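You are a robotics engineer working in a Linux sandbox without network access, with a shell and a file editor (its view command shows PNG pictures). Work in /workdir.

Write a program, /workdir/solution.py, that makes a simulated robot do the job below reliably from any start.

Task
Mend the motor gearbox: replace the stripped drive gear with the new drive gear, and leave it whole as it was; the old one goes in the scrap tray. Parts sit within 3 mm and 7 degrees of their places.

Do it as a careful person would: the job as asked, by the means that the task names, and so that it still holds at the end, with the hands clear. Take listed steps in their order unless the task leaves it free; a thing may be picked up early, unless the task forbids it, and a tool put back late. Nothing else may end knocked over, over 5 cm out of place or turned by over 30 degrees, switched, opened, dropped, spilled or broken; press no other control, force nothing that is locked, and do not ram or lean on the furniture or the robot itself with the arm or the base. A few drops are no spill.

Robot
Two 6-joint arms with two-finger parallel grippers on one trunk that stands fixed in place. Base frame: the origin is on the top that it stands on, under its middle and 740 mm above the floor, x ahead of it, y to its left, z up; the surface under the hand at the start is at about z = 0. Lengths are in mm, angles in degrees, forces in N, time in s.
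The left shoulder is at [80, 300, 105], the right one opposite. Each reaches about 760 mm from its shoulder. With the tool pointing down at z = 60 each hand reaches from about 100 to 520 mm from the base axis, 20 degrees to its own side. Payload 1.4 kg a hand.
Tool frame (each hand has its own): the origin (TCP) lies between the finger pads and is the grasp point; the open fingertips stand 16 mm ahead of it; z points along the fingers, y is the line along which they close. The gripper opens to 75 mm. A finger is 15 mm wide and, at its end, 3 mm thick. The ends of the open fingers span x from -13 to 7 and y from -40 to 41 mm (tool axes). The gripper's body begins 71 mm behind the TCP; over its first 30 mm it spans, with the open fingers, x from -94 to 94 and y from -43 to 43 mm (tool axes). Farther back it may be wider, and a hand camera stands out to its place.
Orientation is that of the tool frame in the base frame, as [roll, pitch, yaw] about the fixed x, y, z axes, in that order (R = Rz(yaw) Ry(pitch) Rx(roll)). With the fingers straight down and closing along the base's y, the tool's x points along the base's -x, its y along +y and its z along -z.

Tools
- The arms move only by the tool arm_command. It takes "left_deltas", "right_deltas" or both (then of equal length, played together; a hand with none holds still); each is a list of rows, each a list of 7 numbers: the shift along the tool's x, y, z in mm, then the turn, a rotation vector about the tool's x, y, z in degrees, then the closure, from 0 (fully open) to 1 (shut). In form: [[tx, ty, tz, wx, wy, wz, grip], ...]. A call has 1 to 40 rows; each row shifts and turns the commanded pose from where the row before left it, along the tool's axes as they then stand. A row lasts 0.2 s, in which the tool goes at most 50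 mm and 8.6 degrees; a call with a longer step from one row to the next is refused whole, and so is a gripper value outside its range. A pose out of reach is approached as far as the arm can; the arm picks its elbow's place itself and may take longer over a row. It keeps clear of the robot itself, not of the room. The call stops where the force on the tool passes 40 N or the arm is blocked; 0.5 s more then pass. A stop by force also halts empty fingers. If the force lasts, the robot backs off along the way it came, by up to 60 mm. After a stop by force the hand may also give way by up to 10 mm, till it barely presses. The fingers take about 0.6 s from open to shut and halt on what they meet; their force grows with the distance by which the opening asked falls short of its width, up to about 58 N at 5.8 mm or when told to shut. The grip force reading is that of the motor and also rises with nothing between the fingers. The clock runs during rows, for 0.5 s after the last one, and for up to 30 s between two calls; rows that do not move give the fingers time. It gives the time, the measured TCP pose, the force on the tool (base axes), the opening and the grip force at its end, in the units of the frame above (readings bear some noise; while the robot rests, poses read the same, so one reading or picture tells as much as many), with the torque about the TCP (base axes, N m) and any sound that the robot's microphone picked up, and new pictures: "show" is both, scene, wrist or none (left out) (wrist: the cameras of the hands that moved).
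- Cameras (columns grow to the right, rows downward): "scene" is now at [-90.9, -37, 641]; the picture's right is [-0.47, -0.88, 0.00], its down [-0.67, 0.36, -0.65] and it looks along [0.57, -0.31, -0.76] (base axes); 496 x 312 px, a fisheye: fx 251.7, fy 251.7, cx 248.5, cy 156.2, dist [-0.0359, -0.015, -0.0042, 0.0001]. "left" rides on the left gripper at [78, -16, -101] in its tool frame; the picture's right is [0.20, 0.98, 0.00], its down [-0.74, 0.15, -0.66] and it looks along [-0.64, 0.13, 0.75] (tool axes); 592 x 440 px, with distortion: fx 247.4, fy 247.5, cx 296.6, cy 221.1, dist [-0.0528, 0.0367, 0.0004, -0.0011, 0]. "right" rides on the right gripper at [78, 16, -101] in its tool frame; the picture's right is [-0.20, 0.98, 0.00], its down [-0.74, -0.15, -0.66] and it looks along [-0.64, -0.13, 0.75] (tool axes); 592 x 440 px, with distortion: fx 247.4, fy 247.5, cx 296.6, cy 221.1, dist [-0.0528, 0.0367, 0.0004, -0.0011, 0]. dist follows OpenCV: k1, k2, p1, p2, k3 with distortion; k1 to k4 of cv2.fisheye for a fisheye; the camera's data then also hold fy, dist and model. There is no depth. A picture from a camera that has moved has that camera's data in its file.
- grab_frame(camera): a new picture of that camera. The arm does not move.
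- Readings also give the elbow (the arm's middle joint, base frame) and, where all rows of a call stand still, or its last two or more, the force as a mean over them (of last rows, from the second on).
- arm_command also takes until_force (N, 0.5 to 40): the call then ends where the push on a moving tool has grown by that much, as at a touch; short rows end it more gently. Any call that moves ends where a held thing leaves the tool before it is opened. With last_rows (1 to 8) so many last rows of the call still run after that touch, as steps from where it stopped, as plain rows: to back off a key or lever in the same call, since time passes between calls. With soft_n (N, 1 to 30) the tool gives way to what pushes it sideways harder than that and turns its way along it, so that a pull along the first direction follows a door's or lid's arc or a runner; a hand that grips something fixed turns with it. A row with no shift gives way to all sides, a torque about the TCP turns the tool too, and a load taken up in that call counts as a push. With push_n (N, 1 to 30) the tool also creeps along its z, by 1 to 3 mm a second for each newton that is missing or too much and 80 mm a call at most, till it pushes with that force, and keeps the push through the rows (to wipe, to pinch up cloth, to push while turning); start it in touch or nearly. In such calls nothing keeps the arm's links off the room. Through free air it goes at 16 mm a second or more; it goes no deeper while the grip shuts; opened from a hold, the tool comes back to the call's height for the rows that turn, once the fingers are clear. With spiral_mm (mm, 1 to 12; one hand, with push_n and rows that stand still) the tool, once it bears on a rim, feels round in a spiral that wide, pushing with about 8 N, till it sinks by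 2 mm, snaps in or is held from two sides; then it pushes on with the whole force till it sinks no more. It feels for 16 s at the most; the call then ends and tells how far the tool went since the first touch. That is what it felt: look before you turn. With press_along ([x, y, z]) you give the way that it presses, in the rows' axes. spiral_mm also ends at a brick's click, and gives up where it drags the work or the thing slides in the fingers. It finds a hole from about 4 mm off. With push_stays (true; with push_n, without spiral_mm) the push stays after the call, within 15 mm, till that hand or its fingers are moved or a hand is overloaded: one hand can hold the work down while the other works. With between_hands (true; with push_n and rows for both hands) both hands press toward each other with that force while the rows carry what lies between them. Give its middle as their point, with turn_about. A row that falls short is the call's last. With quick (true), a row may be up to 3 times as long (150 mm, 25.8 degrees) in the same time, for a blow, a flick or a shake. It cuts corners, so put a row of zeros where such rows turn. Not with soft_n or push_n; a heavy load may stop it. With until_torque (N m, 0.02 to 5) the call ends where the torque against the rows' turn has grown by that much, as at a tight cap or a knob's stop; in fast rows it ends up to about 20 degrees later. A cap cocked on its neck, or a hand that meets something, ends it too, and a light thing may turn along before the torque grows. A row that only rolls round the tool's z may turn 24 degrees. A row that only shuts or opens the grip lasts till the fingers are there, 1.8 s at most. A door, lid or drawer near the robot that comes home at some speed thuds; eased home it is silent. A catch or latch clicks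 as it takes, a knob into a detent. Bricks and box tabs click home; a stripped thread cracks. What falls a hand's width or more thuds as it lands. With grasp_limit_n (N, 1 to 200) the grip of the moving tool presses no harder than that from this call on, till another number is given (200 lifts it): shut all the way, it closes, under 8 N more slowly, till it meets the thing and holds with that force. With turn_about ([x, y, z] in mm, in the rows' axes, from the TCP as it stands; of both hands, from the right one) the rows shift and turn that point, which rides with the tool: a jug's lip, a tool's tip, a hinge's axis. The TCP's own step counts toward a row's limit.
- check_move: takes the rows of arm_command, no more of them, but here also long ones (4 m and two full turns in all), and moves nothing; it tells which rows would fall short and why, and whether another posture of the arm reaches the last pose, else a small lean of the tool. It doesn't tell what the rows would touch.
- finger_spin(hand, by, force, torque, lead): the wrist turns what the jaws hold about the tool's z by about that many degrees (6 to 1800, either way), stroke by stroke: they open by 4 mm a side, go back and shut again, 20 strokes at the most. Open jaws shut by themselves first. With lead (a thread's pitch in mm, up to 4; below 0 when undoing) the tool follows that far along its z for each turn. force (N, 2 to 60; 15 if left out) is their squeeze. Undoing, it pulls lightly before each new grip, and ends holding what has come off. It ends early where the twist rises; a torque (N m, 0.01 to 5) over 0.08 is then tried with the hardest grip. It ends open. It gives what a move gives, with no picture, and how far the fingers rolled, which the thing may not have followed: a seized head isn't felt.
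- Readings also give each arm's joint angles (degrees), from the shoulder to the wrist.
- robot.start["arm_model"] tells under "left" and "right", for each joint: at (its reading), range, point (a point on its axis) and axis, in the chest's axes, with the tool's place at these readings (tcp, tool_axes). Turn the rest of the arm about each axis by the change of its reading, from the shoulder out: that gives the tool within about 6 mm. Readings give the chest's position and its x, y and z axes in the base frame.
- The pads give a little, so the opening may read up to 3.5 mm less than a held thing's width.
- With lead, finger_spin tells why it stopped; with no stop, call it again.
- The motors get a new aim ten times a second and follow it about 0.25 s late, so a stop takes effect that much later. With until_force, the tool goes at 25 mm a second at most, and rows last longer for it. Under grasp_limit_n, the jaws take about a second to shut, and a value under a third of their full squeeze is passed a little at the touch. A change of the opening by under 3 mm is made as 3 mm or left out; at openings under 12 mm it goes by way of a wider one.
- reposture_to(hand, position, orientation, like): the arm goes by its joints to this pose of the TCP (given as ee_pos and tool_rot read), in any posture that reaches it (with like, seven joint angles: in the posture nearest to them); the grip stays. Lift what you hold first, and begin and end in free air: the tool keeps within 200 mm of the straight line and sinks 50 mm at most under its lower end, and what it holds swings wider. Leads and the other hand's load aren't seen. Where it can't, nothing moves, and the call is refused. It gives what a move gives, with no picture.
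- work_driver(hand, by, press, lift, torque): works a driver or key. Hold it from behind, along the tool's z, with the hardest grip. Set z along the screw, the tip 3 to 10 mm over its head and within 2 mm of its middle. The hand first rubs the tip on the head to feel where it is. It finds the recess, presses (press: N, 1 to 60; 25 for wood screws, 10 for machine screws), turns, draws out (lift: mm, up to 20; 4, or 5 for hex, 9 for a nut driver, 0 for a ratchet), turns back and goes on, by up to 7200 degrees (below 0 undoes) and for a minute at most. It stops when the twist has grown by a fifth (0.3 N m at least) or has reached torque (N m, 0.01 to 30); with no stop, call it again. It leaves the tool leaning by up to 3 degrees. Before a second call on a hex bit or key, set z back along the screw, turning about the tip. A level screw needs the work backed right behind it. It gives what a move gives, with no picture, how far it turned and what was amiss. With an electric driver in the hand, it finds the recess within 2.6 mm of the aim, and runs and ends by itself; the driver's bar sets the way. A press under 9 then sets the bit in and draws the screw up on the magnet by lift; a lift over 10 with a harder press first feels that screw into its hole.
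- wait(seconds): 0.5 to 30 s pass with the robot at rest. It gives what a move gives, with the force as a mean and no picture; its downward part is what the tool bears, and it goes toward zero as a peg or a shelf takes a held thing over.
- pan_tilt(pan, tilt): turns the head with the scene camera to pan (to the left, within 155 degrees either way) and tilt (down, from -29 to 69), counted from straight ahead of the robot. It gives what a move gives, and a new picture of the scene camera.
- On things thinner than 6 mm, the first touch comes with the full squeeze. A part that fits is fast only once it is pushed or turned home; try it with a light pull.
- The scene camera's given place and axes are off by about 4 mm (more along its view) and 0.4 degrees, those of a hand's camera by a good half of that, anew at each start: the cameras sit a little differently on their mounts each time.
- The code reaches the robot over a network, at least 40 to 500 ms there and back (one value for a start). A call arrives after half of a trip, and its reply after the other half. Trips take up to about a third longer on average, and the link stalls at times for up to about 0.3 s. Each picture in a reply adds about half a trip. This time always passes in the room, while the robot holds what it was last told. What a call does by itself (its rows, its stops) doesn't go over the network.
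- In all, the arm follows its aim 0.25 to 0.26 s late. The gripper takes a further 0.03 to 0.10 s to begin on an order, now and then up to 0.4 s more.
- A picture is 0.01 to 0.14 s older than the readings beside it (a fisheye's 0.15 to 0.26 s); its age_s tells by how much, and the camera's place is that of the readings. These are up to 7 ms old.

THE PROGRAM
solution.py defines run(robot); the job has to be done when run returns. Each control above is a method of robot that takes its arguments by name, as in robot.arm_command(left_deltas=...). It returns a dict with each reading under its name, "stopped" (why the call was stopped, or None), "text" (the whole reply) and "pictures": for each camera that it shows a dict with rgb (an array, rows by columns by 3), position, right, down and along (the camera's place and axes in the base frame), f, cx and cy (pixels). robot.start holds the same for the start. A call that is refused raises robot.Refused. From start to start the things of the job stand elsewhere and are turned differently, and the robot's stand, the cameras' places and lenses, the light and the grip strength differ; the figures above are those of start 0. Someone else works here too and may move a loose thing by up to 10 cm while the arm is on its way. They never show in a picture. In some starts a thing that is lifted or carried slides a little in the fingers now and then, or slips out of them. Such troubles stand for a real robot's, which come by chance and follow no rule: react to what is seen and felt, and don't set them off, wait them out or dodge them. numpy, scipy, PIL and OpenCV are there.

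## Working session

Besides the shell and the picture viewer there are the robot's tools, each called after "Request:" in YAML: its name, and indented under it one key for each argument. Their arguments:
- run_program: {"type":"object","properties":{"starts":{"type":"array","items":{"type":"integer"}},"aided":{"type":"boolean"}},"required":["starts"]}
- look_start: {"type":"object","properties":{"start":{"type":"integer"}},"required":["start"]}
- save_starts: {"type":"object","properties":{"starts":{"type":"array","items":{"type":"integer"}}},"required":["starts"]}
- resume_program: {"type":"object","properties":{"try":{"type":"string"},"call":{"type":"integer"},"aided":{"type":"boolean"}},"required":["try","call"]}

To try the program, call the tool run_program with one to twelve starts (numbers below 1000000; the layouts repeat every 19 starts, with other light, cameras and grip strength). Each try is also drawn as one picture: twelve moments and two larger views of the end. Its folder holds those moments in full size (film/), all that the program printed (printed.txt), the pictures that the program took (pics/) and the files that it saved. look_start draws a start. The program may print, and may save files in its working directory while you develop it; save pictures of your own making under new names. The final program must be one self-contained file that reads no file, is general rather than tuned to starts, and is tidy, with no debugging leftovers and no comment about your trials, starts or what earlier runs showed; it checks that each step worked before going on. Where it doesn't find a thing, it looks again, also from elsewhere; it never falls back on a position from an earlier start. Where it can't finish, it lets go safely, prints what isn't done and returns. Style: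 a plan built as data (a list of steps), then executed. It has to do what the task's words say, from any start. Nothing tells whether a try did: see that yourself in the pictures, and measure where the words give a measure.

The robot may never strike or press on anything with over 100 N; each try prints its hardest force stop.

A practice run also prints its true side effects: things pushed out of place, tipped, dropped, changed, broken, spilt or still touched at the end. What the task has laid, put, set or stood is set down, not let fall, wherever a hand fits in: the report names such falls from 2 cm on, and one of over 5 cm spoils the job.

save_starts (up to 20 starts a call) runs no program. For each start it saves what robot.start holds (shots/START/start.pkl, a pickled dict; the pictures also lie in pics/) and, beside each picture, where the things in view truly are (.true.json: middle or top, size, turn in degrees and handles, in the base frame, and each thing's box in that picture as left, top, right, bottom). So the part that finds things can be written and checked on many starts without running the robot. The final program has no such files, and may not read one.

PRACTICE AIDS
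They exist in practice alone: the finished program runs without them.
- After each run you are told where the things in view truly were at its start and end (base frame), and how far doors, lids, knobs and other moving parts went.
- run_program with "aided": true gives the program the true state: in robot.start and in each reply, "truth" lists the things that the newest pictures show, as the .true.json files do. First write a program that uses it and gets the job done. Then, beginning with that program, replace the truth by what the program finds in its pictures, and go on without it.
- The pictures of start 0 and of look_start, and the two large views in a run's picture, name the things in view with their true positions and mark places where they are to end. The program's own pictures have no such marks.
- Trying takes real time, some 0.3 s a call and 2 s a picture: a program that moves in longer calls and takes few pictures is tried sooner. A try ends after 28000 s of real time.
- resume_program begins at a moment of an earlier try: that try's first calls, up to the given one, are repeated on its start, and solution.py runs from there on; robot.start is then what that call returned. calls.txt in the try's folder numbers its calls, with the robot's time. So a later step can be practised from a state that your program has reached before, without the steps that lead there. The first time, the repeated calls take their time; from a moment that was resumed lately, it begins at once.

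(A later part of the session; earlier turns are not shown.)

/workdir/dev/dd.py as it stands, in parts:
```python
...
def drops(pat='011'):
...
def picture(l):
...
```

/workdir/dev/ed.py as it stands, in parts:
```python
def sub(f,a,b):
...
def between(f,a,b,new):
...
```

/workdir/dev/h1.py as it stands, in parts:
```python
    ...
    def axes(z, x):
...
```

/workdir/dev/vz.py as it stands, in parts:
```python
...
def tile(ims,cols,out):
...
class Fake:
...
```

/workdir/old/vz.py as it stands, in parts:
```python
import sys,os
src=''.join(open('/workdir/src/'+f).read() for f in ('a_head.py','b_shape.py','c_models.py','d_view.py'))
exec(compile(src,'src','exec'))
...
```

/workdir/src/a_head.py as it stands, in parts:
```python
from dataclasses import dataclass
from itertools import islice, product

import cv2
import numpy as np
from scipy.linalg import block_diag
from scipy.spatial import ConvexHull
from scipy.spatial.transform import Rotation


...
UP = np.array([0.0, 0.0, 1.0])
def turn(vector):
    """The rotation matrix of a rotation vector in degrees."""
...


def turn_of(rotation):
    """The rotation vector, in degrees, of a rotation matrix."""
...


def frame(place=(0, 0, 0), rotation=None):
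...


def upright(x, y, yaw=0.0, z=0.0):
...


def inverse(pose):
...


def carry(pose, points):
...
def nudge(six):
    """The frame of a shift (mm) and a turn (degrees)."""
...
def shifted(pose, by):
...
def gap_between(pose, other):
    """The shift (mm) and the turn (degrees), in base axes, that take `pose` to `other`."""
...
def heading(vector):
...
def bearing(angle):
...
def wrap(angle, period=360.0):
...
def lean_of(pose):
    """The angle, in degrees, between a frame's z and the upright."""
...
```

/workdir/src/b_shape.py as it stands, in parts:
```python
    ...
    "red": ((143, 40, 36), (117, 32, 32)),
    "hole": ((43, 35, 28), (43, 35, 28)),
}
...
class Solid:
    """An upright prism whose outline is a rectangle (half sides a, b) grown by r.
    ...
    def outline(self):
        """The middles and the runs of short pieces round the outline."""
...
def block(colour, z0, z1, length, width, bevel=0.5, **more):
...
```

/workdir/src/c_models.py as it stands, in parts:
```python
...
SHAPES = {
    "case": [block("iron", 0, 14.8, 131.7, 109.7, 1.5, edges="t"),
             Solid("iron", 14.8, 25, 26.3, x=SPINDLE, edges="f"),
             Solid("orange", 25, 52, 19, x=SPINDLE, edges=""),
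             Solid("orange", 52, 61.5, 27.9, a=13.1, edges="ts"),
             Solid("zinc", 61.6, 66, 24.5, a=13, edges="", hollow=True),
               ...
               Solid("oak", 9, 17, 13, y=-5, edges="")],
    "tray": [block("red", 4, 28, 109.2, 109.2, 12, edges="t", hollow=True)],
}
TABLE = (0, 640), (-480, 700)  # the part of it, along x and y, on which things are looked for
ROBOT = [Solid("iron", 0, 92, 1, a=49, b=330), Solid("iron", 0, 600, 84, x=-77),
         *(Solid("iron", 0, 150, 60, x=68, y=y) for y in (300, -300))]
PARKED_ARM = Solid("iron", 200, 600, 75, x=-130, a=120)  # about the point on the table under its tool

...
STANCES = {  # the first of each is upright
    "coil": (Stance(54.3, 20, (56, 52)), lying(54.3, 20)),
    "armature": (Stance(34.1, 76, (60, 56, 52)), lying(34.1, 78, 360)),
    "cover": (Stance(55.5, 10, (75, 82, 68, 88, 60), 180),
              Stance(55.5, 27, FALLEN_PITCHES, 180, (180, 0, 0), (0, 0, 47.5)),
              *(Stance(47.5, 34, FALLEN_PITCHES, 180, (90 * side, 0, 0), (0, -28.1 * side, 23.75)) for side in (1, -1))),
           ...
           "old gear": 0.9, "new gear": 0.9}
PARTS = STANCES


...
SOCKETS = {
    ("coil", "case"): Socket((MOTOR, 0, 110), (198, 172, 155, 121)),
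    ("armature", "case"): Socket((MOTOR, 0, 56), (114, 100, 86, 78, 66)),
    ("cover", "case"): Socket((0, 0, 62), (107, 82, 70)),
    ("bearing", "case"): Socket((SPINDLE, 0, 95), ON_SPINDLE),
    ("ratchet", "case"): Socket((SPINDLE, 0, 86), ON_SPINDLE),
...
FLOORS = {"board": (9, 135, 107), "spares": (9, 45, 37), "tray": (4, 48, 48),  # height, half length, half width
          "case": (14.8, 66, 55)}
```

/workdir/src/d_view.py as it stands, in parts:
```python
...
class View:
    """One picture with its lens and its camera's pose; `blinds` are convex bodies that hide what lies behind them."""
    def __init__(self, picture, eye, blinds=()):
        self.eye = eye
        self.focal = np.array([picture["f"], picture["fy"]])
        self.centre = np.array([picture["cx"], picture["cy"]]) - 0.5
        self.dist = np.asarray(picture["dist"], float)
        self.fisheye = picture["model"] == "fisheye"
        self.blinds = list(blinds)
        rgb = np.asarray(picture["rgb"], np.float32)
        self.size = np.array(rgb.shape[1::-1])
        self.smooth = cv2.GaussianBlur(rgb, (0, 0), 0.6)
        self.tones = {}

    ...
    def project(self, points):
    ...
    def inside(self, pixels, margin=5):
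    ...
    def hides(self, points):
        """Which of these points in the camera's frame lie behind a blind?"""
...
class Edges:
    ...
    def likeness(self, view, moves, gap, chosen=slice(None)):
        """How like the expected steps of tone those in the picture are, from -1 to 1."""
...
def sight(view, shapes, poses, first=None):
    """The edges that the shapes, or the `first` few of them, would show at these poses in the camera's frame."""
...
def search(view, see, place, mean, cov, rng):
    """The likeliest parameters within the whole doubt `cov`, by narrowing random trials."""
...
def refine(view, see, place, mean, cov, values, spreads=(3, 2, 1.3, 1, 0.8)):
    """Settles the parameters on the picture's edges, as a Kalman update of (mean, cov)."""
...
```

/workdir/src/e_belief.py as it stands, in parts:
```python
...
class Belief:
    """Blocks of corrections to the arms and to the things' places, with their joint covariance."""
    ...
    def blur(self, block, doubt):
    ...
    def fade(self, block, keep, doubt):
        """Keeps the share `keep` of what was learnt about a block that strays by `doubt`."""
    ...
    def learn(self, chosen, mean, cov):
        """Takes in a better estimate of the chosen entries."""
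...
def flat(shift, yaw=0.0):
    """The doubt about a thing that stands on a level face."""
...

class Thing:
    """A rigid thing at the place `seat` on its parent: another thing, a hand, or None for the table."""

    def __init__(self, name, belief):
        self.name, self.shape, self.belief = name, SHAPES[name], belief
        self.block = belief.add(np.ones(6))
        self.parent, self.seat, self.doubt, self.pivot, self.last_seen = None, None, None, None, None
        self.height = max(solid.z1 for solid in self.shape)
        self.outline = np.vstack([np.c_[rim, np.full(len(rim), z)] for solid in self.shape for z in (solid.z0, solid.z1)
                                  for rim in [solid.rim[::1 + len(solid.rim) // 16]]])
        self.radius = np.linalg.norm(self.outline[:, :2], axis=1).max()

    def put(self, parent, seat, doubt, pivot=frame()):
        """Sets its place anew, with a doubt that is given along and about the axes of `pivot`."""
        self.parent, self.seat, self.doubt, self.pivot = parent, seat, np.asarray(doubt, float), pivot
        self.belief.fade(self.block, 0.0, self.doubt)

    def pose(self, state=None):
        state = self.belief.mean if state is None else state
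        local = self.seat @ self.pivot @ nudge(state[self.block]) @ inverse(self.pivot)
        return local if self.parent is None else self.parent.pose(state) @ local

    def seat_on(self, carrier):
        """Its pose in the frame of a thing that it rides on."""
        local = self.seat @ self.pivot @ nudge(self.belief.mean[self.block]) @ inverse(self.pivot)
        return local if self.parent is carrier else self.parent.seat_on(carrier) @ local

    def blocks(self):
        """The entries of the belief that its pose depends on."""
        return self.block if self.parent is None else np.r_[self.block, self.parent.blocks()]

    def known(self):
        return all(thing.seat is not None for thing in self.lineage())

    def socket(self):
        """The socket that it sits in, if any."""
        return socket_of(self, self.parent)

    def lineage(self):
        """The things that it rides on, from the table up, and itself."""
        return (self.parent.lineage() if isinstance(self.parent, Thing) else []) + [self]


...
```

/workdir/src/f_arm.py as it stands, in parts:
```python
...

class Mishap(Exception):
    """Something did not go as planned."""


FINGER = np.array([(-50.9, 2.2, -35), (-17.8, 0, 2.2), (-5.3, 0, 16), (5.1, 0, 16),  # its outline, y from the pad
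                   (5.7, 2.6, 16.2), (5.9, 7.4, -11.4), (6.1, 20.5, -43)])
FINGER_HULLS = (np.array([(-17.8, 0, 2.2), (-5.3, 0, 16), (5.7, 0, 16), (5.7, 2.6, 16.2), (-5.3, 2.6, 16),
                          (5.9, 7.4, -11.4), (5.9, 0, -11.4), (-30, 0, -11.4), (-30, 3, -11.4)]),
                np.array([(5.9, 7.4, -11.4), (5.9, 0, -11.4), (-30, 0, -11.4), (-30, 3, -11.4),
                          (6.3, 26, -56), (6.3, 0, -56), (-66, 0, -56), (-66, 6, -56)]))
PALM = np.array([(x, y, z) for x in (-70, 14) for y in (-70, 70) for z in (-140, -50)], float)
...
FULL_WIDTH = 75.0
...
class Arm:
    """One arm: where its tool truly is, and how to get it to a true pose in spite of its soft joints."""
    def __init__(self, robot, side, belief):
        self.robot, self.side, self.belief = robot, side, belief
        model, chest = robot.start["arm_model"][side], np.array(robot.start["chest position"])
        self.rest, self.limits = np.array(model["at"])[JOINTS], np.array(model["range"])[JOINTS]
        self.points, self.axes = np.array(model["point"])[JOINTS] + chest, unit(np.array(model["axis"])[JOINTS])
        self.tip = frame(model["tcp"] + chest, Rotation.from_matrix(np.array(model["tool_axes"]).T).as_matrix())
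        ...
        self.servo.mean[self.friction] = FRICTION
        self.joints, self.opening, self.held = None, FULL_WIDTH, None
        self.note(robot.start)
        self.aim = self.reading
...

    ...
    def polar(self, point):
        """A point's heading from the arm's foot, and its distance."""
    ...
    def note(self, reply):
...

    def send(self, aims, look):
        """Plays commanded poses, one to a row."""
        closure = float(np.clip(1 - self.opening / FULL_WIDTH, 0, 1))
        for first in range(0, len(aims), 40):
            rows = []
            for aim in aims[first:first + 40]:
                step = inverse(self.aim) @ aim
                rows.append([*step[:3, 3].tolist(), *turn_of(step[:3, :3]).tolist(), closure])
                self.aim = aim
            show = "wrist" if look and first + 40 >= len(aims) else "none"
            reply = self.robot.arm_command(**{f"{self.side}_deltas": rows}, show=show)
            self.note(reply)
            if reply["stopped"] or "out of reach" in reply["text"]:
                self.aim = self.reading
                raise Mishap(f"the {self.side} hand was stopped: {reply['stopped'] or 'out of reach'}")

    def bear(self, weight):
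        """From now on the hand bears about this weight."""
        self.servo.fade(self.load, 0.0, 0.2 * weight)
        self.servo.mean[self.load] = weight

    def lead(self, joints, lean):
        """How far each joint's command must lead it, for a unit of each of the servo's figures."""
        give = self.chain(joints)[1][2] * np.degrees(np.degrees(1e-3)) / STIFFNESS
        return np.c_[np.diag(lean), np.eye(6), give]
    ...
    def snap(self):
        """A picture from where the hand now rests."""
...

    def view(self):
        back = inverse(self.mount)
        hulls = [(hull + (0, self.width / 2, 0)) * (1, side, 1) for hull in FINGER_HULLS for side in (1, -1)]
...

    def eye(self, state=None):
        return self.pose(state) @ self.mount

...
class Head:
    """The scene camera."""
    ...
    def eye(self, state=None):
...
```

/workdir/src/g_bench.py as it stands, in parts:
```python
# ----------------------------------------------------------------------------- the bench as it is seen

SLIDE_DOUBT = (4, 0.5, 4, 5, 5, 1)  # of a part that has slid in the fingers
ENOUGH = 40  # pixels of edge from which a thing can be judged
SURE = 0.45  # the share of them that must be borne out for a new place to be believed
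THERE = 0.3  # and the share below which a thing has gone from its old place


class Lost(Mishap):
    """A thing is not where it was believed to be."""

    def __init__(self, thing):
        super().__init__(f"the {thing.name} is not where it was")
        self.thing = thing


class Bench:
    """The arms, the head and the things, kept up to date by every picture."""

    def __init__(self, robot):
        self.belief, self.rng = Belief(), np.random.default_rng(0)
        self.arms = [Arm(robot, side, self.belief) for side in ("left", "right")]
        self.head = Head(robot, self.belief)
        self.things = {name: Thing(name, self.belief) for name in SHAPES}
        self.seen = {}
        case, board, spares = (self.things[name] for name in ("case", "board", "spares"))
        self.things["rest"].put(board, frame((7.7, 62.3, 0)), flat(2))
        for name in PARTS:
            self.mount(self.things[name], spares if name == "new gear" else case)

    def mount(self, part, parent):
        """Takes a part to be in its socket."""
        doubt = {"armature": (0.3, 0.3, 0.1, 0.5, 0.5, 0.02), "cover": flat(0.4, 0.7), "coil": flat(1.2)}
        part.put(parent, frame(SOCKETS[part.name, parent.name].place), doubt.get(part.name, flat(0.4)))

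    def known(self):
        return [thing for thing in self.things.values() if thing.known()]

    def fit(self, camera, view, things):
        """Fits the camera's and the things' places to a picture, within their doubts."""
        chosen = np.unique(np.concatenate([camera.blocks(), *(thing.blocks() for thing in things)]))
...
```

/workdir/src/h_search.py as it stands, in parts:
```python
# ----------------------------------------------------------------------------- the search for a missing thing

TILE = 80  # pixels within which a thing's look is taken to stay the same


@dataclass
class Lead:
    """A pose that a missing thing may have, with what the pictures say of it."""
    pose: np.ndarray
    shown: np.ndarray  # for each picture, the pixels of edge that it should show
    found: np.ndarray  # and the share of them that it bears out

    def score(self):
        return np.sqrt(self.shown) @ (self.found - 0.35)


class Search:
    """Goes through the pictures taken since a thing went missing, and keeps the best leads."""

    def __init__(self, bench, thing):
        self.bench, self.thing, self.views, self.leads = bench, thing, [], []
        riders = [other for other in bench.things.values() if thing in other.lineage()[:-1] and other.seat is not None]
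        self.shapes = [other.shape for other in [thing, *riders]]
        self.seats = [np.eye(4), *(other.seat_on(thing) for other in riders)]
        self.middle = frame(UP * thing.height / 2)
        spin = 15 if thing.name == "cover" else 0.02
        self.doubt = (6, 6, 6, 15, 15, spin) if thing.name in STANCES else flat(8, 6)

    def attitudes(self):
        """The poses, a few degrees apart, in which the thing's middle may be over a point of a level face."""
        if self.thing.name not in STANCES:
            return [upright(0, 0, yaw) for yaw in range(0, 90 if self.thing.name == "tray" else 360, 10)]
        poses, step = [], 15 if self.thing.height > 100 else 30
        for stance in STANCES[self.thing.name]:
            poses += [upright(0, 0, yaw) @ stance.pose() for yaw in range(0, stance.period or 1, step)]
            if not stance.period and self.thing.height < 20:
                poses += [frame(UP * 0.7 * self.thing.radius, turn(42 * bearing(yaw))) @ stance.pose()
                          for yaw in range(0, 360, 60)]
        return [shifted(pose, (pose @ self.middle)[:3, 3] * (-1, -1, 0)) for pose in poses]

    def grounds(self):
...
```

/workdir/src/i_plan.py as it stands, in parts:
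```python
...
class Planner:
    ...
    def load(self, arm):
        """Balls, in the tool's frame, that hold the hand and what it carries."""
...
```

```bash
cd /workdir/dev; export OMP_NUM_THREADS=1; cat > /tmp/e.py <<'EOF'
import sys; sys.path.insert(0,'/workdir/dev')
from dd import *
import json
for n in range(19):
    for f in glob.glob(f'/workdir/shots/{n}/pics/*scene*.true.json'):
        for t in json.load(open(f))['things']:
            if 'leaflet' in t['name']: print(n,{k:v for k,v in t.items() if k not in('name',)})
D=pickle.load(open('/tmp/drops.pkl','rb'))
ims=[]
for i in (1,9,17,40):
    l=D[i]['looks'][-1]; ims.append(cv2.resize(picture(l)['rgb'][:,:,::-1],None,fx=1.6,fy=1.6,interpolation=cv2.INTER_CUBIC))
for i,k in ((40,1),(32,2)):
    l=D[i]['looks'][k]; ims.append(cv2.resize(picture(l)['rgb'][::-1,::-1,::-1],None,fx=1.3,fy=1.13,interpolation=cv2.INTER_CUBIC))
tile(ims,2,'/tmp/m2.png')
EOF
python /tmp/e.py
```

```text
0 {'centre': [565.0, 123.0, 133.0], 'size': [420.0, 193.0, 265.0], 'yaw': -90.0, 'tilt': 0, 'foot_top_z': [0.0, 265.0], 'box': [44, 77, 185, 220]}
1 {'centre': [594.0, 190.0, 133.0], 'size': [420.0, 193.0, 265.0], 'yaw': -93.0, 'tilt': 0, 'foot_top_z': [0.0, 265.0], 'box': [183, -24, 327, 76]}
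2 {'centre': [552.0, 49.0, 133.0], 'size': [420.0, 193.0, 265.0], 'yaw': -87.0, 'tilt': 0, 'foot_top_z': [0.0, 265.0], 'box': [209, 25, 356, 130]}
3 {'centre': [571.0, 126.0, 133.0], 'size': [420.0, 193.0, 265.0], 'yaw': -91.0, 'tilt': 0, 'foot_top_z': [0.0, 265.0], 'box': [91, 104, 221, 221]}
4 {'centre': [592.0, 110.0, 133.0], 'size': [420.0, 193.0, 265.0], 'yaw': -94.0, 'tilt': 0, 'foot_top_z': [0.0, 265.0], 'box': [74, -11, 227, 107]}
5 {'centre': [561.0, 51.0, 133.0], 'size': [420.0, 193.0, 265.0], 'yaw': -90.0, 'tilt': 0, 'foot_top_z': [0.0, 265.0], 'box': [96, 135, 237, 257]}
6 {'centre': [602.0, 75.0, 133.0], 'size': [420.0, 193.0, 265.0], 'yaw': -91.0, 'tilt': 0, 'foot_top_z': [0.0, 265.0], 'box': [107, 108, 236, 216]}
7 {'centre': [596.0, 183.0, 133.0], 'size': [420.0, 193.0, 265.0], 'yaw': -94.0, 'tilt': 0, 'foot_top_z': [0.0, 265.0], 'box': [42, -21, 195, 112]}
8 {'centre': [556.0, 96.0, 133.0], 'size': [420.0, 193.0, 265.0], 'yaw': -93.0, 'tilt': 0, 'foot_top_z': [0.0, 265.0], 'box': [174, -26, 335, 75]}
9 {'centre': [572.0, 127.0, 133.0], 'size': [420.0, 193.0, 265.0], 'yaw': -96.0, 'tilt': 0, 'foot_top_z': [0.0, 265.0], 'box': [185, 67, 321, 175]}
10 {'centre': [560.0, 175.0, 133.0], 'size': [420.0, 193.0, 265.0], 'yaw': -90.0, 'tilt': 0, 'foot_top_z': [0.0, 265.0], 'box': [123, 39, 243, 140]}
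11 {'centre': [592.0, 182.0, 133.0], 'size': [420.0, 193.0, 265.0], 'yaw': -88.0, 'tilt': 0, 'foot_top_z': [0.0, 265.0], 'box': [99, 3, 232, 113]}
12 {'centre': [596.0, 192.0, 133.0], 'size': [420.0, 193.0, 265.0], 'yaw': -87.0, 'tilt': 0, 'foot_top_z': [0.0, 265.0], 'box': [174, 1, 313, 96]}
13 {'centre': [577.0, 210.0, 133.0], 'size': [420.0, 193.0, 265.0], 'yaw': -89.0, 'tilt': 0, 'foot_top_z': [0.0, 265.0], 'box': [152, 86, 276, 181]}
14 {'centre': [613.0, 171.0, 133.0], 'size': [420.0, 193.0, 265.0], 'yaw': -91.0, 'tilt': 0, 'foot_top_z': [0.0, 265.0], 'box': [226, 64, 362, 178]}
15 {'centre': [583.0, -22.0, 133.0], 'size': [420.0, 193.0, 265.0], 'yaw': -97.0, 'tilt': 0, 'foot_top_z': [0.0, 265.0], 'box': [50, 7, 206, 144]}
16 {'centre': [610.0, 125.0, 133.0], 'size': [420.0, 193.0, 265.0], 'yaw': -90.0, 'tilt': 0, 'foot_top_z': [0.0, 265.0], 'box': [62, -31, 223, 95]}
17 {'centre': [560.0, 175.0, 133.0], 'size': [420.0, 193.0, 265.0], 'yaw': -90.0, 'tilt': 0, 'foot_top_z': [0.0, 265.0], 'box': [228, 18, 379, 138]}
18 {'centre': [613.0, 113.0, 133.0], 'size': [420.0, 193.0, 265.0], 'yaw': -90.0, 'tilt': 0, 'foot_top_z': [0.0, 265.0], 'box': [199, -38, 354, 63]}
```

View /tmp/m2.png

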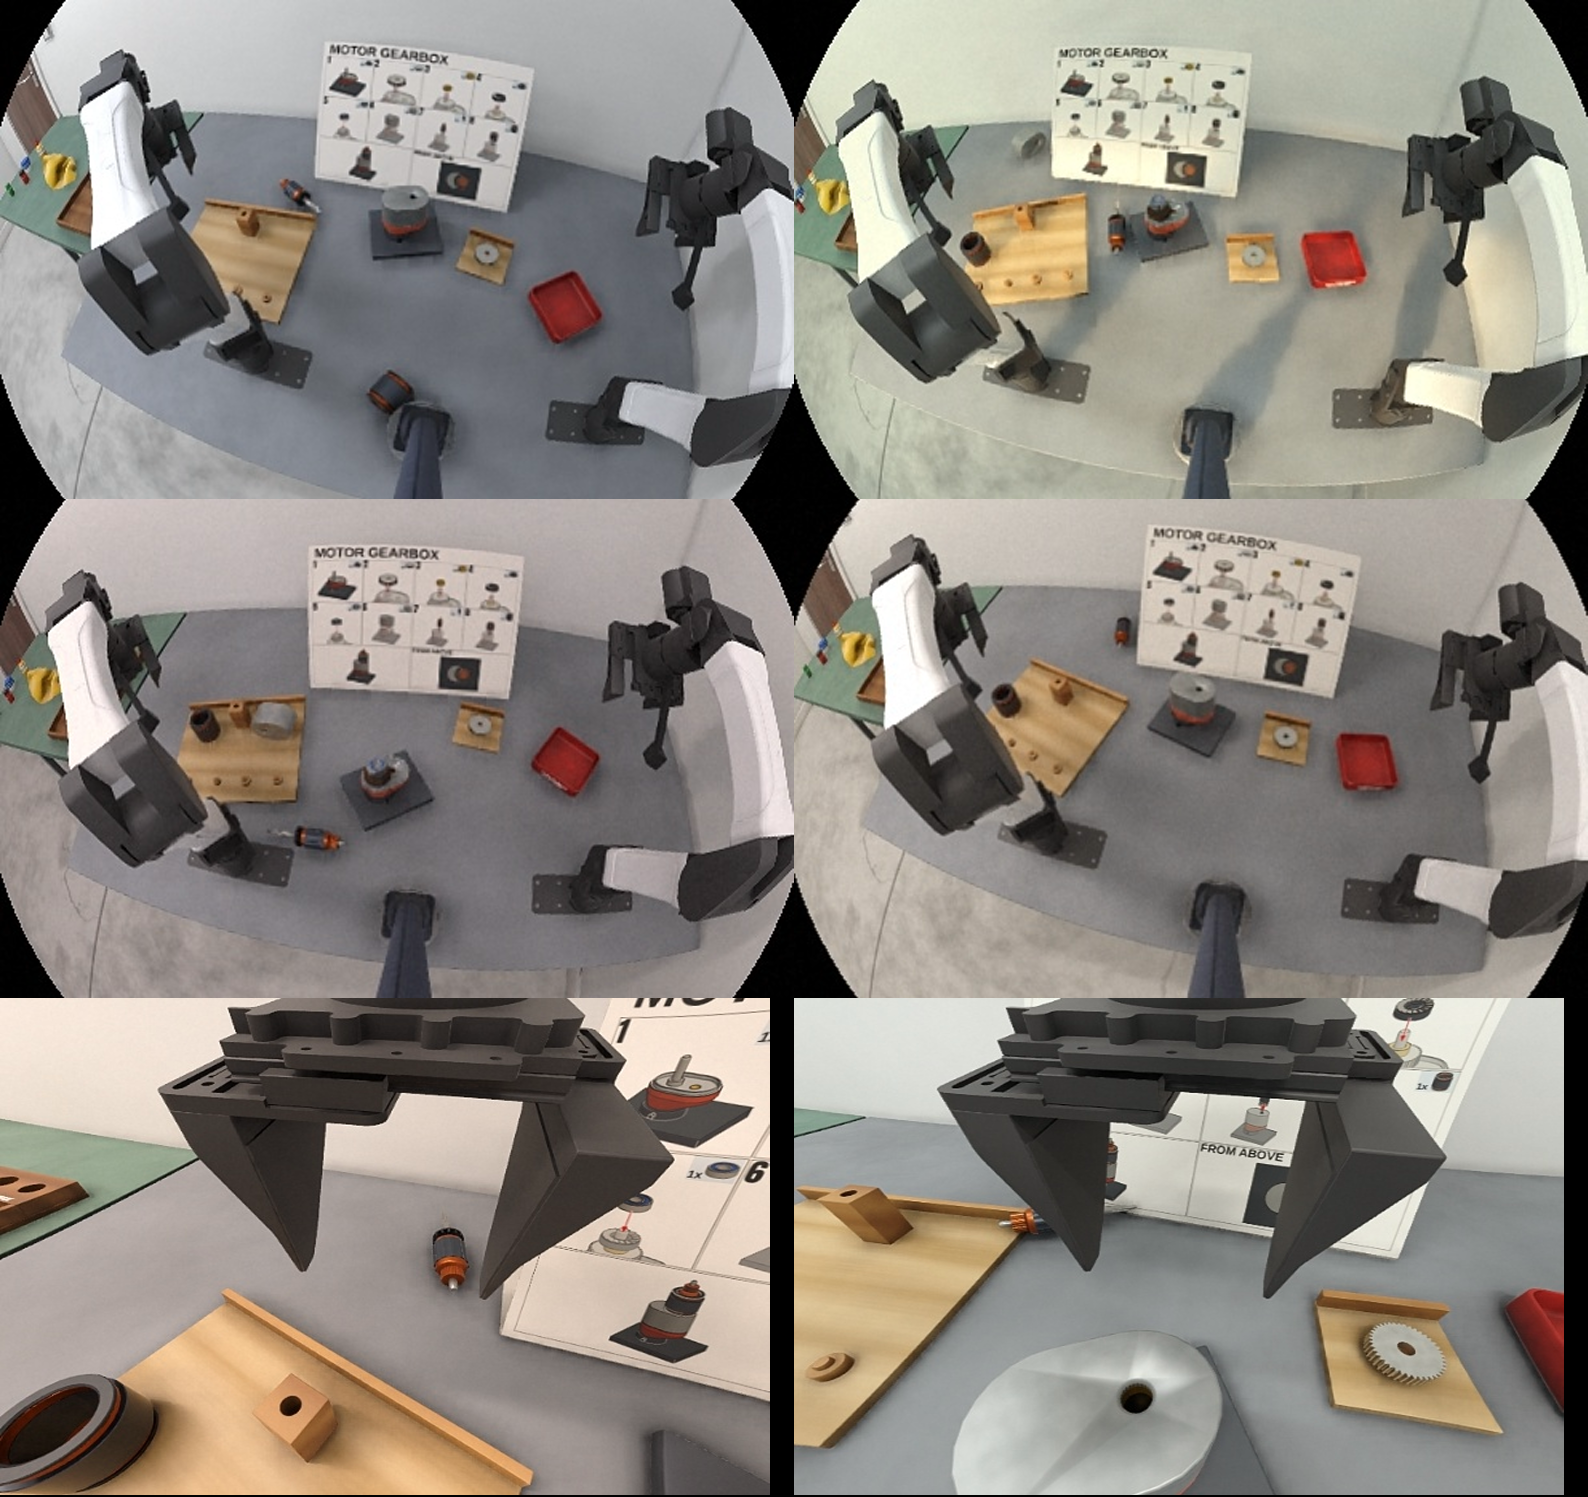

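```bash
cd /workdir/dev; export OMP_NUM_THREADS=1; python - <<'EOF'
from ed import *
sub('a_head.py','from dataclasses import dataclass\nfrom itertools import islice, product\n','from dataclasses import dataclass\nfrom functools import cache, partial\nfrom itertools import islice, product\n')
sub('a_head.py','from scipy.spatial import ConvexHull\n','from scipy.spatial import ConvexHull\nfrom scipy.spatial.distance import cdist\n')
sub('b_shape.py','''    "hole": ((43''','''    "paper": ((215, 213, 208), (205, 203, 198)),
    "hole": ((43''')
sub('c_models.py','''hollow=True)],
}
TABLE''','''hollow=True)],
    "easel": [block("paper", 0, 2, 420, 4, edges="")],
    "leaflet": [block("paper", -2, 0, 420, 110, y=55, edges="t"), block("paper", -2, 0, 420, 190, y=202, edges="")],
}
FIXTURES = ("case", "board", "spares", "tray")
TABLE''')
sub('c_models.py','''ROBOT = [Solid("iron", 0, 92, 1, a=49, b=330), Solid("iron", 0, 600, 84, x=-77),
         *(Solid("iron", 0, 150, 60, x=68, y=y) for y in (300, -300))]''','''OFF_LIMITS = [Solid("iron", 0, 92, 1, a=49, b=330), Solid("iron", 0, 600, 84, x=-77),  # the robot's trunk and feet
              *(Solid("iron", 0, 150, 60, x=68, y=y) for y in (300, -300)),
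              Solid("paper", 0, 900, 1, y=-600, a=900, b=120)]  # and the wall to its right''')
sub('c_models.py','PARTS = STANCES\n','''ONE_WAY_UP = ("armature", "cover", "ratchet")


def footing(name, pose):
    """The stance that is nearest to a part's pose, and the frame of that stance's foot."""
    return max(((stance, pose @ inverse(stance.pose())) for stance in STANCES[name]), key=lambda pair: pair[1][2, 2])
''')
between('e_belief.py','class Thing:',None,'''class Thing:
    """A rigid thing at the place `seat` on its parent: another thing, a hand, or None for the table."""

    def __init__(self, name, belief):
        self.name, self.shape, self.belief = name, SHAPES[name], belief
        self.block = belief.add(np.ones(6))
        self.parent, self.seat, self.doubt, self.pivot = None, None, None, None
        self.last_seen, self.strayed = None, False
        self.height = max(solid.z1 for solid in self.shape)
        self.outline = np.vstack([np.c_[rim, np.full(len(rim), z)] for solid in self.shape for z in (solid.z0, solid.z1)
                                  for rim in [solid.rim[::1 + len(solid.rim) // 16]]])
        self.radius = np.linalg.norm(self.outline[:, :2], axis=1).max()
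        self.middle = frame(UP * self.height / 2)

    def put(self, parent, seat, doubt, pivot=frame()):
        """Sets its place anew, with a doubt that is given along and about the axes of `pivot`."""
        self.parent, self.seat, self.doubt, self.pivot = parent, seat, np.asarray(doubt, float), pivot
        self.belief.fade(self.block, 0.0, self.doubt)

    def lose(self):
        if self.known():
            self.last_seen, self.strayed = self.pose(), True
            self.put(None, None, self.doubt)

    def pose(self, state=None):
        state = self.belief.mean if state is None else state
        local = self.seat @ self.pivot @ nudge(state[self.block]) @ inverse(self.pivot)
        return local if self.parent is None else self.parent.pose(state) @ local

    def seat_on(self, carrier):
        """Its pose in the frame of a thing that it rides on."""
        local = self.seat @ self.pivot @ nudge(self.belief.mean[self.block]) @ inverse(self.pivot)
        return local if self.parent is carrier else self.parent.seat_on(carrier) @ local

    def centre(self, pose):
        return (pose @ self.middle)[:3, 3]

    def turned(self, pose, by):
        """A pose of it, turned about its middle and in its own axes."""
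        return pose @ self.middle @ frame(rotation=turn(by)) @ inverse(self.middle)

    def blocks(self):
        """The entries of the belief that its pose depends on."""
        return self.block if self.parent is None else np.r_[self.block, self.parent.blocks()]

    def known(self):
        return all(thing.seat is not None for thing in self.lineage())

    def lineage(self):
        """The things that it rides on, from the table up, and itself."""
        return (self.parent.lineage() if isinstance(self.parent, Thing) else []) + [self]


def socket_of(part, parent):
    return SOCKETS.get((part.name, parent.name)) if isinstance(parent, Thing) else None


def pose_of(parent):
    return np.eye(4) if parent is None else parent.pose()

''')
# ---- arm
sub('f_arm.py','''class Mishap(Exception):
    """Something did not go as planned."""
''','''class Mishap(Exception):
    """Something did not go as planned; another try may succeed."""


class Stuck(Exception):
    """The job cannot go on."""
''')
sub('f_arm.py','''        self.joints, self.opening, self.held = None, FULL_WIDTH, None
''','''        self.joints, self.opening = None, FULL_WIDTH
        self.held, self.held_width, self.offers = None, 0.0, False
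''')
between('f_arm.py','    def send(self','    def bear(','''    def send(self, aims, look):
        """Plays commanded poses, one to a row."""
        closure = float(np.clip(1 - self.opening / FULL_WIDTH, 0, 1))
        for first in range(0, len(aims), 40):
            poses = [self.aim, *aims[first:first + 40]]
            steps = (inverse(before) @ after for before, after in zip(poses, poses[1:]))
            rows = [[*step[:3, 3].tolist(), *turn_of(step[:3, :3]).tolist(), closure] for step in steps]
            try:
                reply = self.robot.arm_command(**{f"{self.side}_deltas": rows},
                                               show="wrist" if look and first + 40 >= len(aims) else "none")
            except self.robot.Refused as refusal:
                raise Mishap(f"a move of the {self.side} hand was refused: {refusal}") from refusal
            self.note(reply)
            stopped = reply["stopped"] or "out of reach" in reply["text"] and "out of reach"
            self.aim = self.reading if stopped else poses[-1]
            if self.slipped():
                raise Mishap(f"the {self.held.name} slipped from the fingers")
            if stopped:
                raise Mishap(f"the {self.side} hand halted: {stopped}")

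    def slipped(self):
        return self.held is not None and abs(self.width - self.held_width) > 3.5

''')
between('f_arm.py','    def view(self):\n        back','    def eye(self, state=None):\n        return self.pose','''    def blinds(self, width, back):
        """The fingers and the palm as convex bodies; `back` takes the tool's frame to a camera's."""
        hulls = [(hull + (0, width / 2, 0)) * (1, side, 1) for hull in FINGER_HULLS for side in (1, -1)]
        return [ConvexHull(carry(back, hull)).equations - (0, 0, 0, 1.2) for hull in [*hulls, PALM]]

    def view(self):
        return View(self.snap(), self.eye(), self.blinds(self.width, inverse(self.mount)))

''')
open('/workdir/src/g_bench.py','w').write('''
# ----------------------------------------------------------------------------- the bench as it is seen

SLIDE_DOUBT = np.array((4, 0.5, 4, 5, 5, 1))  # of a part that has slid in the fingers
ENOUGH = 40  # pixels of edge from which a thing can be judged
SURE = 0.45  # the share of them that must be borne out for a new place to be believed
FAINT = 0.3  # the share below which a thing is left out of a fit
GONE = 0.12  # and the share below which it has gone from its place


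class Lost(Mishap):
    """A thing is not where it was believed to be."""

    def __init__(self, thing):
        super().__init__(f"the {thing.name} is not where it was")
        self.thing = thing


class Bench:
    """The arms, the head and the things, kept up to date by every picture."""

    def __init__(self, robot):
        self.belief, self.rng = Belief(), np.random.default_rng(0)
        self.arms = [Arm(robot, side, self.belief) for side in ("left", "right")]
        self.head = Head(robot, self.belief)
        self.things = things = {name: Thing(name, self.belief) for name in SHAPES}
        self.seen = {}
        things["rest"].put(things["board"], frame((7.7, 62.3, 0)), flat(2))
        things["leaflet"].put(things["easel"], frame(UP * 2, turn((62, 0, 0))), flat(0.1))
        for name in STANCES:
            self.mount(things[name], things["spares" if name == "new gear" else "case"])

    def mount(self, part, parent):
        """Takes a part to be in its socket."""
        doubt = {"armature": (0.3, 0.3, 0.1, 0.5, 0.5, 0.02), "cover": flat(0.4, 0.7), "coil": flat(1.2)}
        part.put(parent, frame(SOCKETS[part.name, parent.name].place), doubt.get(part.name, flat(0.4)))

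    def known(self):
        return [thing for thing in self.things.values() if thing.known()]

    def other(self, arm):
        return self.arms[arm is self.arms[0]]

    def nearest(self, point):
        return sorted(self.arms, key=lambda arm: arm.polar(point)[1])

    def sockets(self, part):
        """The things that have a socket for a part, each with the part's pose in it."""
        parents = (thing for thing in self.known() if socket_of(part, thing))
        return {parent: parent.pose() @ frame(socket_of(part, parent).place) for parent in parents}

    def obstacles(self):
        """The things at rest with their poses; a missing part counts as being in each of its sockets."""
        for thing in self.things.values():
            if thing.seat is None:
                yield from ((thing, pose) for pose in self.sockets(thing).values())
            elif thing.known() and not isinstance(thing.parent, Arm):
                yield thing, thing.pose()

    def floors(self, points):
        """For each point, the thing over whose floor it is (None for the table), and that floor's height."""
        under, heights = np.full(len(points), None), np.zeros(len(points))
        for name, (height, *half) in FLOORS.items():
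            thing = self.things[name]
            if thing.known():
                on = (np.abs(carry(inverse(thing.pose()), points)[:, :2]) < half).all(axis=1)
                under[on], heights[on] = thing, height
        return under, heights

    def adopt(self, thing, pose):
        """Takes a missing thing to be at the pose that a search has found."""
        if thing.name not in STANCES:
            return thing.put(None, pose, flat(8, 6))
        if thing.name not in ONE_WAY_UP and pose[2, 2] < 0:
            pose = thing.turned(pose, (180, 0, 0))
        is_round = not STANCES[thing.name][0].period
        for parent, place in self.sockets(thing).items():
            gap = gap_between(place, pose)
            if np.linalg.norm(gap[:3]) < 3.5 and (lean_of(pose) if is_round else np.linalg.norm(gap[3:])) < 7:
                return self.mount(thing, parent)
        if is_round:
            pose = thing.turned(pose, UP * heading(-pose[2, :2]))
        stance, foot = footing(thing.name, pose)
        height, doubt = self.floors(foot[None, :3, 3])[1][0], (3, 3, 2, 4, 4, 4 * bool(stance.period) + 0.02)
        if lean_of(foot) < 7 and abs(foot[2, 3] - height) < 3:
            foot, doubt = upright(*foot[:2, 3], heading(foot[:3, 0]), height), flat(3, 4 * bool(stance.period))
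        return thing.put(None, foot @ stance.pose(), doubt, inverse(stance.pose()))

    def in_view(self, view):
        back = inverse(view.eye)
        outlines = {thing: carry(back @ thing.pose(), thing.outline) for thing in self.known()}
        return [thing for thing, points in outlines.items()
                if (view.inside(view.project(points), -30) & (points[:, 2] > 20)).any()]

    def fit(self, camera, view, things):
        """Fits the camera's and the things' places to a picture, within their doubts."""
        chosen = np.unique(np.concatenate([camera.blocks(), *(thing.blocks() for thing in things)]))
        shapes = [thing.shape for thing in things]

        def place(values):
            state = self.belief.mean.copy()
            state[chosen] = values
            back = inverse(camera.eye(state))
            return [back @ thing.pose(state) for thing in things]

        def see(poses):
            return sight(view, shapes, poses)

        mean, cov = self.belief.part(chosen)
        return chosen, refine(view, see, place, mean, cov, search(view, see, place, mean, cov, self.rng))

    def correct(self, camera, view, things):
        """Corrects the belief by a picture, allowing for things that were nudged or have slid."""
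        chosen, fit = self.fit(camera, view, things)
        freed = set()
        for i, scale in product(np.argsort(-fit.shown), (1, 2.5)):
            thing, cov = things[i], self.belief.cov.copy()
            held = isinstance(thing.parent, Arm)
            loose = not socket_of(thing, thing.parent) and thing.name != "rest"
            if loose and fit.shown[i] > ENOUGH and fit.found[i] < (SURE * held if scale > 1 else 1 if held else 0.6):
                self.belief.blur(thing.block, scale * (SLIDE_DOUBT if held else flat(6, 4)))
                other = self.fit(camera, view, things)[1]
                if other.found[i] > max(fit.found[i] + 0.1, SURE) and other.score() > fit.score():
                    fit = other
                    freed.add(thing)
                else:
                    self.belief.cov = cov
        self.seen = {thing: found for thing, shown, found in zip(things, fit.shown, fit.found) if shown > ENOUGH}
        present = [thing for thing in things if self.seen.get(thing, 1) > FAINT]
        if present and len(present) < len(things):
            chosen, fit = self.fit(camera, view, present)
        if present and fit.found @ fit.shown > SURE * fit.shown.sum():
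            self.belief.learn(chosen, fit.values, fit.cov)
            for part in freed & {arm.held for arm in self.arms}:
                part.put(part.parent, part.seat_on(part.parent), part.doubt, part.pivot)

    def look(self, camera):
        """Learns from a camera's newest picture, and gives it with the things that are known to be in it."""
        view, self.seen = camera.view(), {}
        if camera.held:
            camera.held.put(camera, camera.held.seat, camera.held.doubt, camera.held.pivot)
        for arm in self.arms:
            if arm.offers and arm is not camera:
                view.blinds += arm.blinds(arm.width, inverse(view.eye) @ arm.pose())
        things = [thing for thing in self.in_view(view) if thing.lineage()[0].name != "easel"]
        if things:
            self.correct(camera, view, things)
        view.eye = camera.eye()
        view.scene = [(thing.shape, inverse(view.eye) @ thing.pose()) for thing in self.in_view(view)]
        return view

''')
sub('d_view.py','''        self.blinds = list(blinds)
''','''        self.blinds, self.scene = list(blinds), []
''')
open('/workdir/src/h_search.py','w').write('''
# ----------------------------------------------------------------------------- the search for a missing thing

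TILE = 80  # pixels within which a thing's look is taken to stay the same
CLOSE = 330  # mm within which a picture tells how a part lies
PROMISING, LIKELY, CERTAIN = 1.0, 3.0, 6.0  # scores of a lead


@dataclass
class Lead:
    """A pose that a missing thing may have, with what the pictures say of it."""
    pose: np.ndarray
    centre: np.ndarray
    shown: np.ndarray  # for each picture, the pixels of edge that it should show,
    found: np.ndarray  # the share of them that it bears out
    distance: np.ndarray  # and how far away it was taken

    def score(self):
        return np.sqrt(self.shown) @ (self.found - 0.35)

    def witnesses(self):
        return np.count_nonzero((self.shown > 25) & (self.found > 0.4) & (self.distance < CLOSE))


class Search:
    """Goes through the pictures taken since a thing went missing, and keeps the best leads."""

    def __init__(self, bench, thing):
        self.bench, self.thing, self.is_part = bench, thing, thing.name in STANCES
        self.views, self.leads, self.inspected = [], [], []
        riders = [other for other in bench.things.values() if thing in other.lineage()[:-1]]
        self.shapes = [other.shape for other in [thing, *riders]]
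        self.seats = [np.eye(4), *(other.seat_on(thing) for other in riders)]
        self.doubt = (6, 6, 6, 15, 15, 15 if thing.name == "cover" else 0.02) if self.is_part else flat(8, 6)
        self.hints = [] if thing.last_seen is None else [thing.last_seen] + [
            pose for pose in bench.sockets(thing).values() if np.linalg.norm((pose - thing.last_seen)[:2, 3]) < 60]

    def attitudes(self):
        """The poses, a few degrees apart, in which the thing's middle may be over a point of a level face."""
        if not self.is_part:
            return [upright(0, 0, yaw) for yaw in range(0, 90 if self.thing.name == "tray" else 360, 10)]
        poses, step = [], 15 if self.thing.height > 100 else 30
        for stance in STANCES[self.thing.name]:
            poses += [upright(0, 0, yaw) @ stance.pose() for yaw in range(0, stance.period or 1, step)]
            if not stance.period and self.thing.height < 20:
                poses += [frame(UP * 0.7 * self.thing.radius, turn(42 * bearing(yaw))) @ stance.pose()
                          for yaw in range(0, 360, 60)]
        return [shifted(pose, self.thing.centre(pose) * (-1, -1, 0)) for pose in poses]

    def grounds(self):
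        """Points all over each face that the thing may rest on, with the thing to which that face belongs."""
        (x0, x1), (y0, y1) = TABLE
        points = np.stack(np.meshgrid(np.arange(x0, x1, 2.0), np.arange(y0, y1, 2.0), [0.0]), axis=-1).reshape(-1, 3)
        under, heights = self.bench.floors(points)
        for floor in dict.fromkeys(under) if self.is_part else [None]:
            on = under == floor
            yield floor, points[on] + UP * heights[on, None]
            if floor is self.bench.things["case"]:
                yield floor, points[on] + UP * 64

    def guesses(self, view):
        """The poses at which a picture looks most like the thing."""
        back, attitudes, guesses = inverse(view.eye), self.attitudes(), []
        size = min(self.thing.radius, 40)
        for floor, points in self.grounds():
            local = carry(back, points + UP * min(size, self.thing.height / 2))
            pixels, distance = view.project(local), np.linalg.norm(local, axis=1)
            gaps = np.clip(size * view.focal[0] / distance / 6, 2, 5).round()
            kept = np.flatnonzero((local[:, 2] > 0.3 * distance) & (distance < 1.9 * view.eye[2, 3]) & view.inside(pixels))
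            kept = kept[np.unique(pixels[kept] // (0.8 * gaps[kept, None]) @ (1, 1000), return_index=True)[1]]
            kept = kept[~view.hides(local[kept])]
            tiles = pixels[kept] // TILE @ (1, 1000)
            under = [(floor.shape, back @ floor.pose())] if floor else []
            for tile in set(tiles):
                spots, gap = points[kept[tiles == tile]], np.median(gaps[kept[tiles == tile]]).round()
                guesses.append(max((self.best_spot(view, under, attitude, spots, gap) for attitude in attitudes),
                                   key=lambda guess: guess[0]))
        return [pose for _, pose in sorted(guesses, key=lambda guess: -guess[0])[:8]]

    def best_spot(self, view, under, attitude, spots, gap):
        """Of some spots near one another, the one at which the picture is most like the thing in this attitude."""
        back, centre = inverse(view.eye), spots.mean(axis=0)
        edges = self.see(view, under, back @ shifted(attitude, centre))
        weight = edges.length * np.clip(np.linalg.norm(edges.step, axis=1), 0, 0.5)
        if weight.sum() < 4:
            return -1.0, attitude
        chosen = self.bench.rng.choice(len(weight), 80, p=weight / weight.sum())
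        moves = edges.slopes[chosen] @ (back[:3, :3] @ (spots - centre).T)
        scores = edges.likeness(view, moves.transpose(2, 0, 1), gap, chosen).mean(axis=1)
        return scores.max() * min(weight.sum(), 60) ** 0.25, shifted(attitude, spots[scores.argmax()])

    def see(self, view, scene, pose):
        bodies = [(shape, pose @ seat) for shape, seat in zip(self.shapes, self.seats)] + scene
        edges = sight(view, *zip(*bodies), len(self.shapes))
        edges.body[:] = 0
        return edges

    def judge(self, pose):
        """Fits the thing, from near a pose, to the nearest pictures that have it in view."""
        middle, results = self.thing.middle, []
        places = {view: carry(inverse(view.eye), self.thing.centre(pose)) for view in self.views}
        views = sorted((view for view, place in places.items() if place[2] > 30 and view.inside(view.project(place), 0)
                        and not view.hides(place[None])[0]), key=lambda view: np.linalg.norm(places[view]))
        mean, cov = np.zeros(6), np.diag(np.square(self.doubt))

        def moved(values):
            return pose @ middle @ nudge(values) @ inverse(middle)

        for view in views[:4]:
            def place(values):
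                return [inverse(view.eye) @ moved(values)]

            def see(poses):
                return self.see(view, view.scene, poses[0])

            fit = refine(view, see, place, mean, cov, search(view, see, place, mean, cov, self.bench.rng))
            results.append((*fit.weakest, np.linalg.norm(places[view])))
            mean, cov = fit.values, 2 * fit.cov + np.diag(np.minimum(self.doubt, 1.5) ** 2)
        return Lead(moved(mean), self.thing.centre(moved(mean)), *np.reshape(results, (-1, 3)).T)

    def plausible(self, pose):
        """Does the thing at this pose rest on something, and not sink into it?"""
        if any(np.linalg.norm(self.thing.centre(pose) - self.thing.centre(place)) < 4
               for place in self.bench.sockets(self.thing).values()):
            return True
        points = carry(pose, self.thing.outline)
        gaps = [points[:, 2].min()]
        for other in self.bench.known():
            local = carry(inverse(other.pose()), points)
            gaps += [solid.distance(local).min() for solid in other.shape]
        return -5 < gaps[0] and -4.5 < min(gaps) < 7

    def add(self, view):
        """Weighs the old leads, the hints and new guesses against one more picture."""
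        self.views.append(view)
        leads = [self.judge(pose) for pose in [*self.hints, *(lead.pose for lead in self.leads), *self.guesses(view)]]
        if leads:
            best = max(leads, key=Lead.score).pose
            turns = {"cover": 180 * np.eye(3), "ratchet": [(180, 0, 0)]}.get(self.thing.name, [])
            leads += [self.judge(self.thing.turned(best, by)) for by in turns]
        self.leads = []
        for lead in sorted(leads, key=Lead.score, reverse=True):
            if len(self.leads) < 4 and self.plausible(lead.pose) and not self.near(lead.centre, 15):
                self.leads.append(lead)

    def near(self, point, within):
        return [lead for lead in self.leads if np.linalg.norm(lead.centre - point) < within]

    def best(self, score):
        return self.leads[0] if self.leads and self.leads[0].score() > score else None

    def settled(self):
        lead = self.best(CERTAIN if self.is_part else LIKELY)
        return lead is not None and (not self.is_part or lead.witnesses() >= 2)

    def hunch(self):
        """The place of the best lead for a part that has not yet been looked at from close by, or None."""
        for lead in self.leads if self.is_part and len(self.inspected) < 8 else ():
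            if lead.score() > PROMISING and all(np.linalg.norm(lead.centre - old) > 30 for old in self.inspected):
                self.inspected.append(lead.centre)
                return lead.centre
        return None

''')
EOF
cat > fx.py <<'EOF'
# offline: fixture search on the first head pictures of the runs
from dd import *
N={'case':'drill gear case','board':'strip-down board','spares':'spares board','tray':'scrap tray','easel':'gearbox leaflet'}
ds=sorted(glob.glob('/workdir/runs/%s_start*'%sys.argv[1]))
for d in ds[int(sys.argv[2])::int(sys.argv[3])]:
    f=open(d+'/log.pkl','rb'); l=None
    try:
        while not l:
            tag,it=pickle.load(f)
            if tag=='look' and it['side']=='scene': l=it
    except EOFError: continue
    B=Bench(Fake(0)); B.head.picture=picture(l); out=d.split('/')[-1]; t0=time.time()
    for k,v in N.items():
        S=Search(B,B.things[k]); S.add(B.look(B.head)); t=l['truth'].get(v); L=S.leads[0]
        c=np.array(t['centre'][:2]) if t else np.zeros(2); p=carry(L.pose,(0,96*(k=='easel'),0))[:2]
        out+=' | %s %.1f %.2f/%d e%s %.0f f%.1f'%(k,L.score(),L.found[0],L.shown[0],(p-c).round(),wrap(heading(L.pose[:3,0])-(t['yaw'] if t else 0),90 if k=='tray' else 360),S.leads[1].score() if len(S.leads)>1 else 0)
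        B.adopt(B.things[k],L.pose)
    print(out,'%.0fs'%(time.time()-t0),flush=True)
EOF
cp ../src/i_plan.py /tmp/i_plan_old.py; (timeout 570 python fx.py 011 0 2 > /tmp/f0.txt 2>&1 &) ; timeout 570 python fx.py 011 1 2 > /tmp/f1.txt 2>&1; sleep 5; cat /tmp/f0.txt /tmp/f1.txt
```

```text
011_start0 | case 5.8 0.64/387 e[-12.   0.] -1 f-1.5 | board 6.0 0.68/333 e[-12.   0.] -0 f-3.9 | spares 3.4 0.60/191 e[-10.  -0.] -0 f-2.0 | tray 5.8 0.94/98 e[-13.  -0.] 1 f-1.9 | easel 5.3 0.87/102 e[-10.  -0.] -0 f0.3 46s
011_start13 | case 1.0 0.40/371 e[5. 5.] -0 f-2.5 | board -1.4 0.26/255 e[ 320. -270.] -66 f-2.2 | spares 4.5 0.68/188 e[5. 4.] 0 f-0.7 | tray 4.4 0.81/93 e[2. 5.] -1 f0.0 | easel 0.8 0.43/103 e[ 7. 11.] -0 f-0.2 59s
011_start2 | case 1.9 0.44/422 e[3. 1.] 12 f1.7 | board -3.8 0.13/298 e[ 147. -571.] 156 f-4.2 | spares -0.5 0.31/164 e[-14. 394.] 15 f-0.8 | tray -1.7 0.13/55 e[ -2. 729.] 37 f-2.2 | easel 3.6 0.70/103 e[5. 2.] -1 f0.2 64s
011_start4 | case 0.9 0.39/420 e[ 12. -26.] -171 f-2.7 | board 7.0 0.77/282 e[ 0. -7.] -1 f-4.4 | spares 3.1 0.57/188 e[-1. -3.] -2 f-2.4 | tray 5.5 0.95/85 e[-4. -1.] -2 f-2.1 | easel 5.5 0.90/102 e[ 3. -6.] -1 f-0.3 61s
011_start6 | case -0.0 0.35/403 e[ 9. -8.] -61 f-1.0 | board 8.2 0.82/299 e[7. 2.] -0 f-3.7 | spares 3.1 0.58/178 e[5. 3.] -0 f-2.8 | tray 3.8 0.79/73 e[2. 6.] -1 f-2.4 | easel 5.4 0.89/100 e[6. 1.] -1 f0.4 60s
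011_start8 | case -1.4 0.26/245 e[ 67. 496.] -31 f-3.6 | board 7.6 0.79/294 e[-0.  1.] -1 f-1.2 | spares 6.8 0.82/207 e[ 0. -0.] -0 f-2.4 | tray 5.0 0.89/86 e[-2.  0.] -1 f-2.3 | easel 4.5 0.80/101 e[ 1. -1.] -0 f-0.2 59s
011_start1 | case 3.7 0.54/377 e[-2. -7.] 4 f1.1 | board 3.8 0.57/303 e[ 0. -5.] -0 f-1.9 | spares 5.2 0.72/194 e[-2. -5.] -1 f-2.4 | tray 3.8 0.79/72 e[-4. -6.] -0 f-1.8 | easel 5.2 0.88/97 e[-2. -7.] -0 f0.5 44s
011_start15 | case 3.4 0.51/445 e[-1.  3.] -1 f-3.1 | board 1.7 0.44/372 e[1. 3.] -180 f-4.2 | spares 3.0 0.56/190 e[-1.  4.] -1 f-2.0 | tray 5.1 0.92/82 e[-5.  6.] 0 f-1.5 | easel 5.6 0.90/103 e[-0.  4.] 0 f-0.1 51s
011_start3 | case 1.9 0.45/372 e[1. 1.] -6 f-1.7 | board -3.2 0.18/354 e[  85. -507.] -9 f-4.1 | spares -0.7 0.30/167 e[-47. 332.] 3 f-1.3 | tray -0.6 0.27/54 e[-75. 657.] 21 f-1.8 | easel 4.0 0.75/98 e[ 3. -1.] 0 f0.0 67s
011_start5 | case 2.3 0.46/393 e[  8. -16.] -85 f-1.9 | board 7.3 0.75/336 e[-1.  0.] -0 f-2.9 | spares 5.0 0.71/192 e[-2. -2.] 0 f-2.2 | tray 3.2 0.72/73 e[-3. -2.] 3 f-2.2 | easel 1.8 0.52/102 e[-1.  1.] 0 f0.4 58s
011_start7 | case 1.4 0.42/409 e[-21. -11.] 93 f-2.8 | board -3.7 0.13/291 e[ 123. -582.] 139 f-4.1 | spares -0.4 0.31/130 e[-63. 581.] 37 f-1.5 | tray -1.2 0.21/78 e[ 29. 591.] 28 f-2.1 | easel 5.4 0.89/100 e[-4. -2.] 0 f0.0 68s
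011_start9 | case -2.3 0.20/239 e[104. 565.] -14 f-2.6 | board -3.4 0.15/293 e[ 357. -272.] 107 f-3.5 | spares 4.9 0.70/191 e[-0.  2.] -2 f-1.5 | tray 4.1 0.85/69 e[-2.  3.] 2 f-0.3 | easel 2.4 0.59/101 e[2. 1.] 0 f0.5 64s
```

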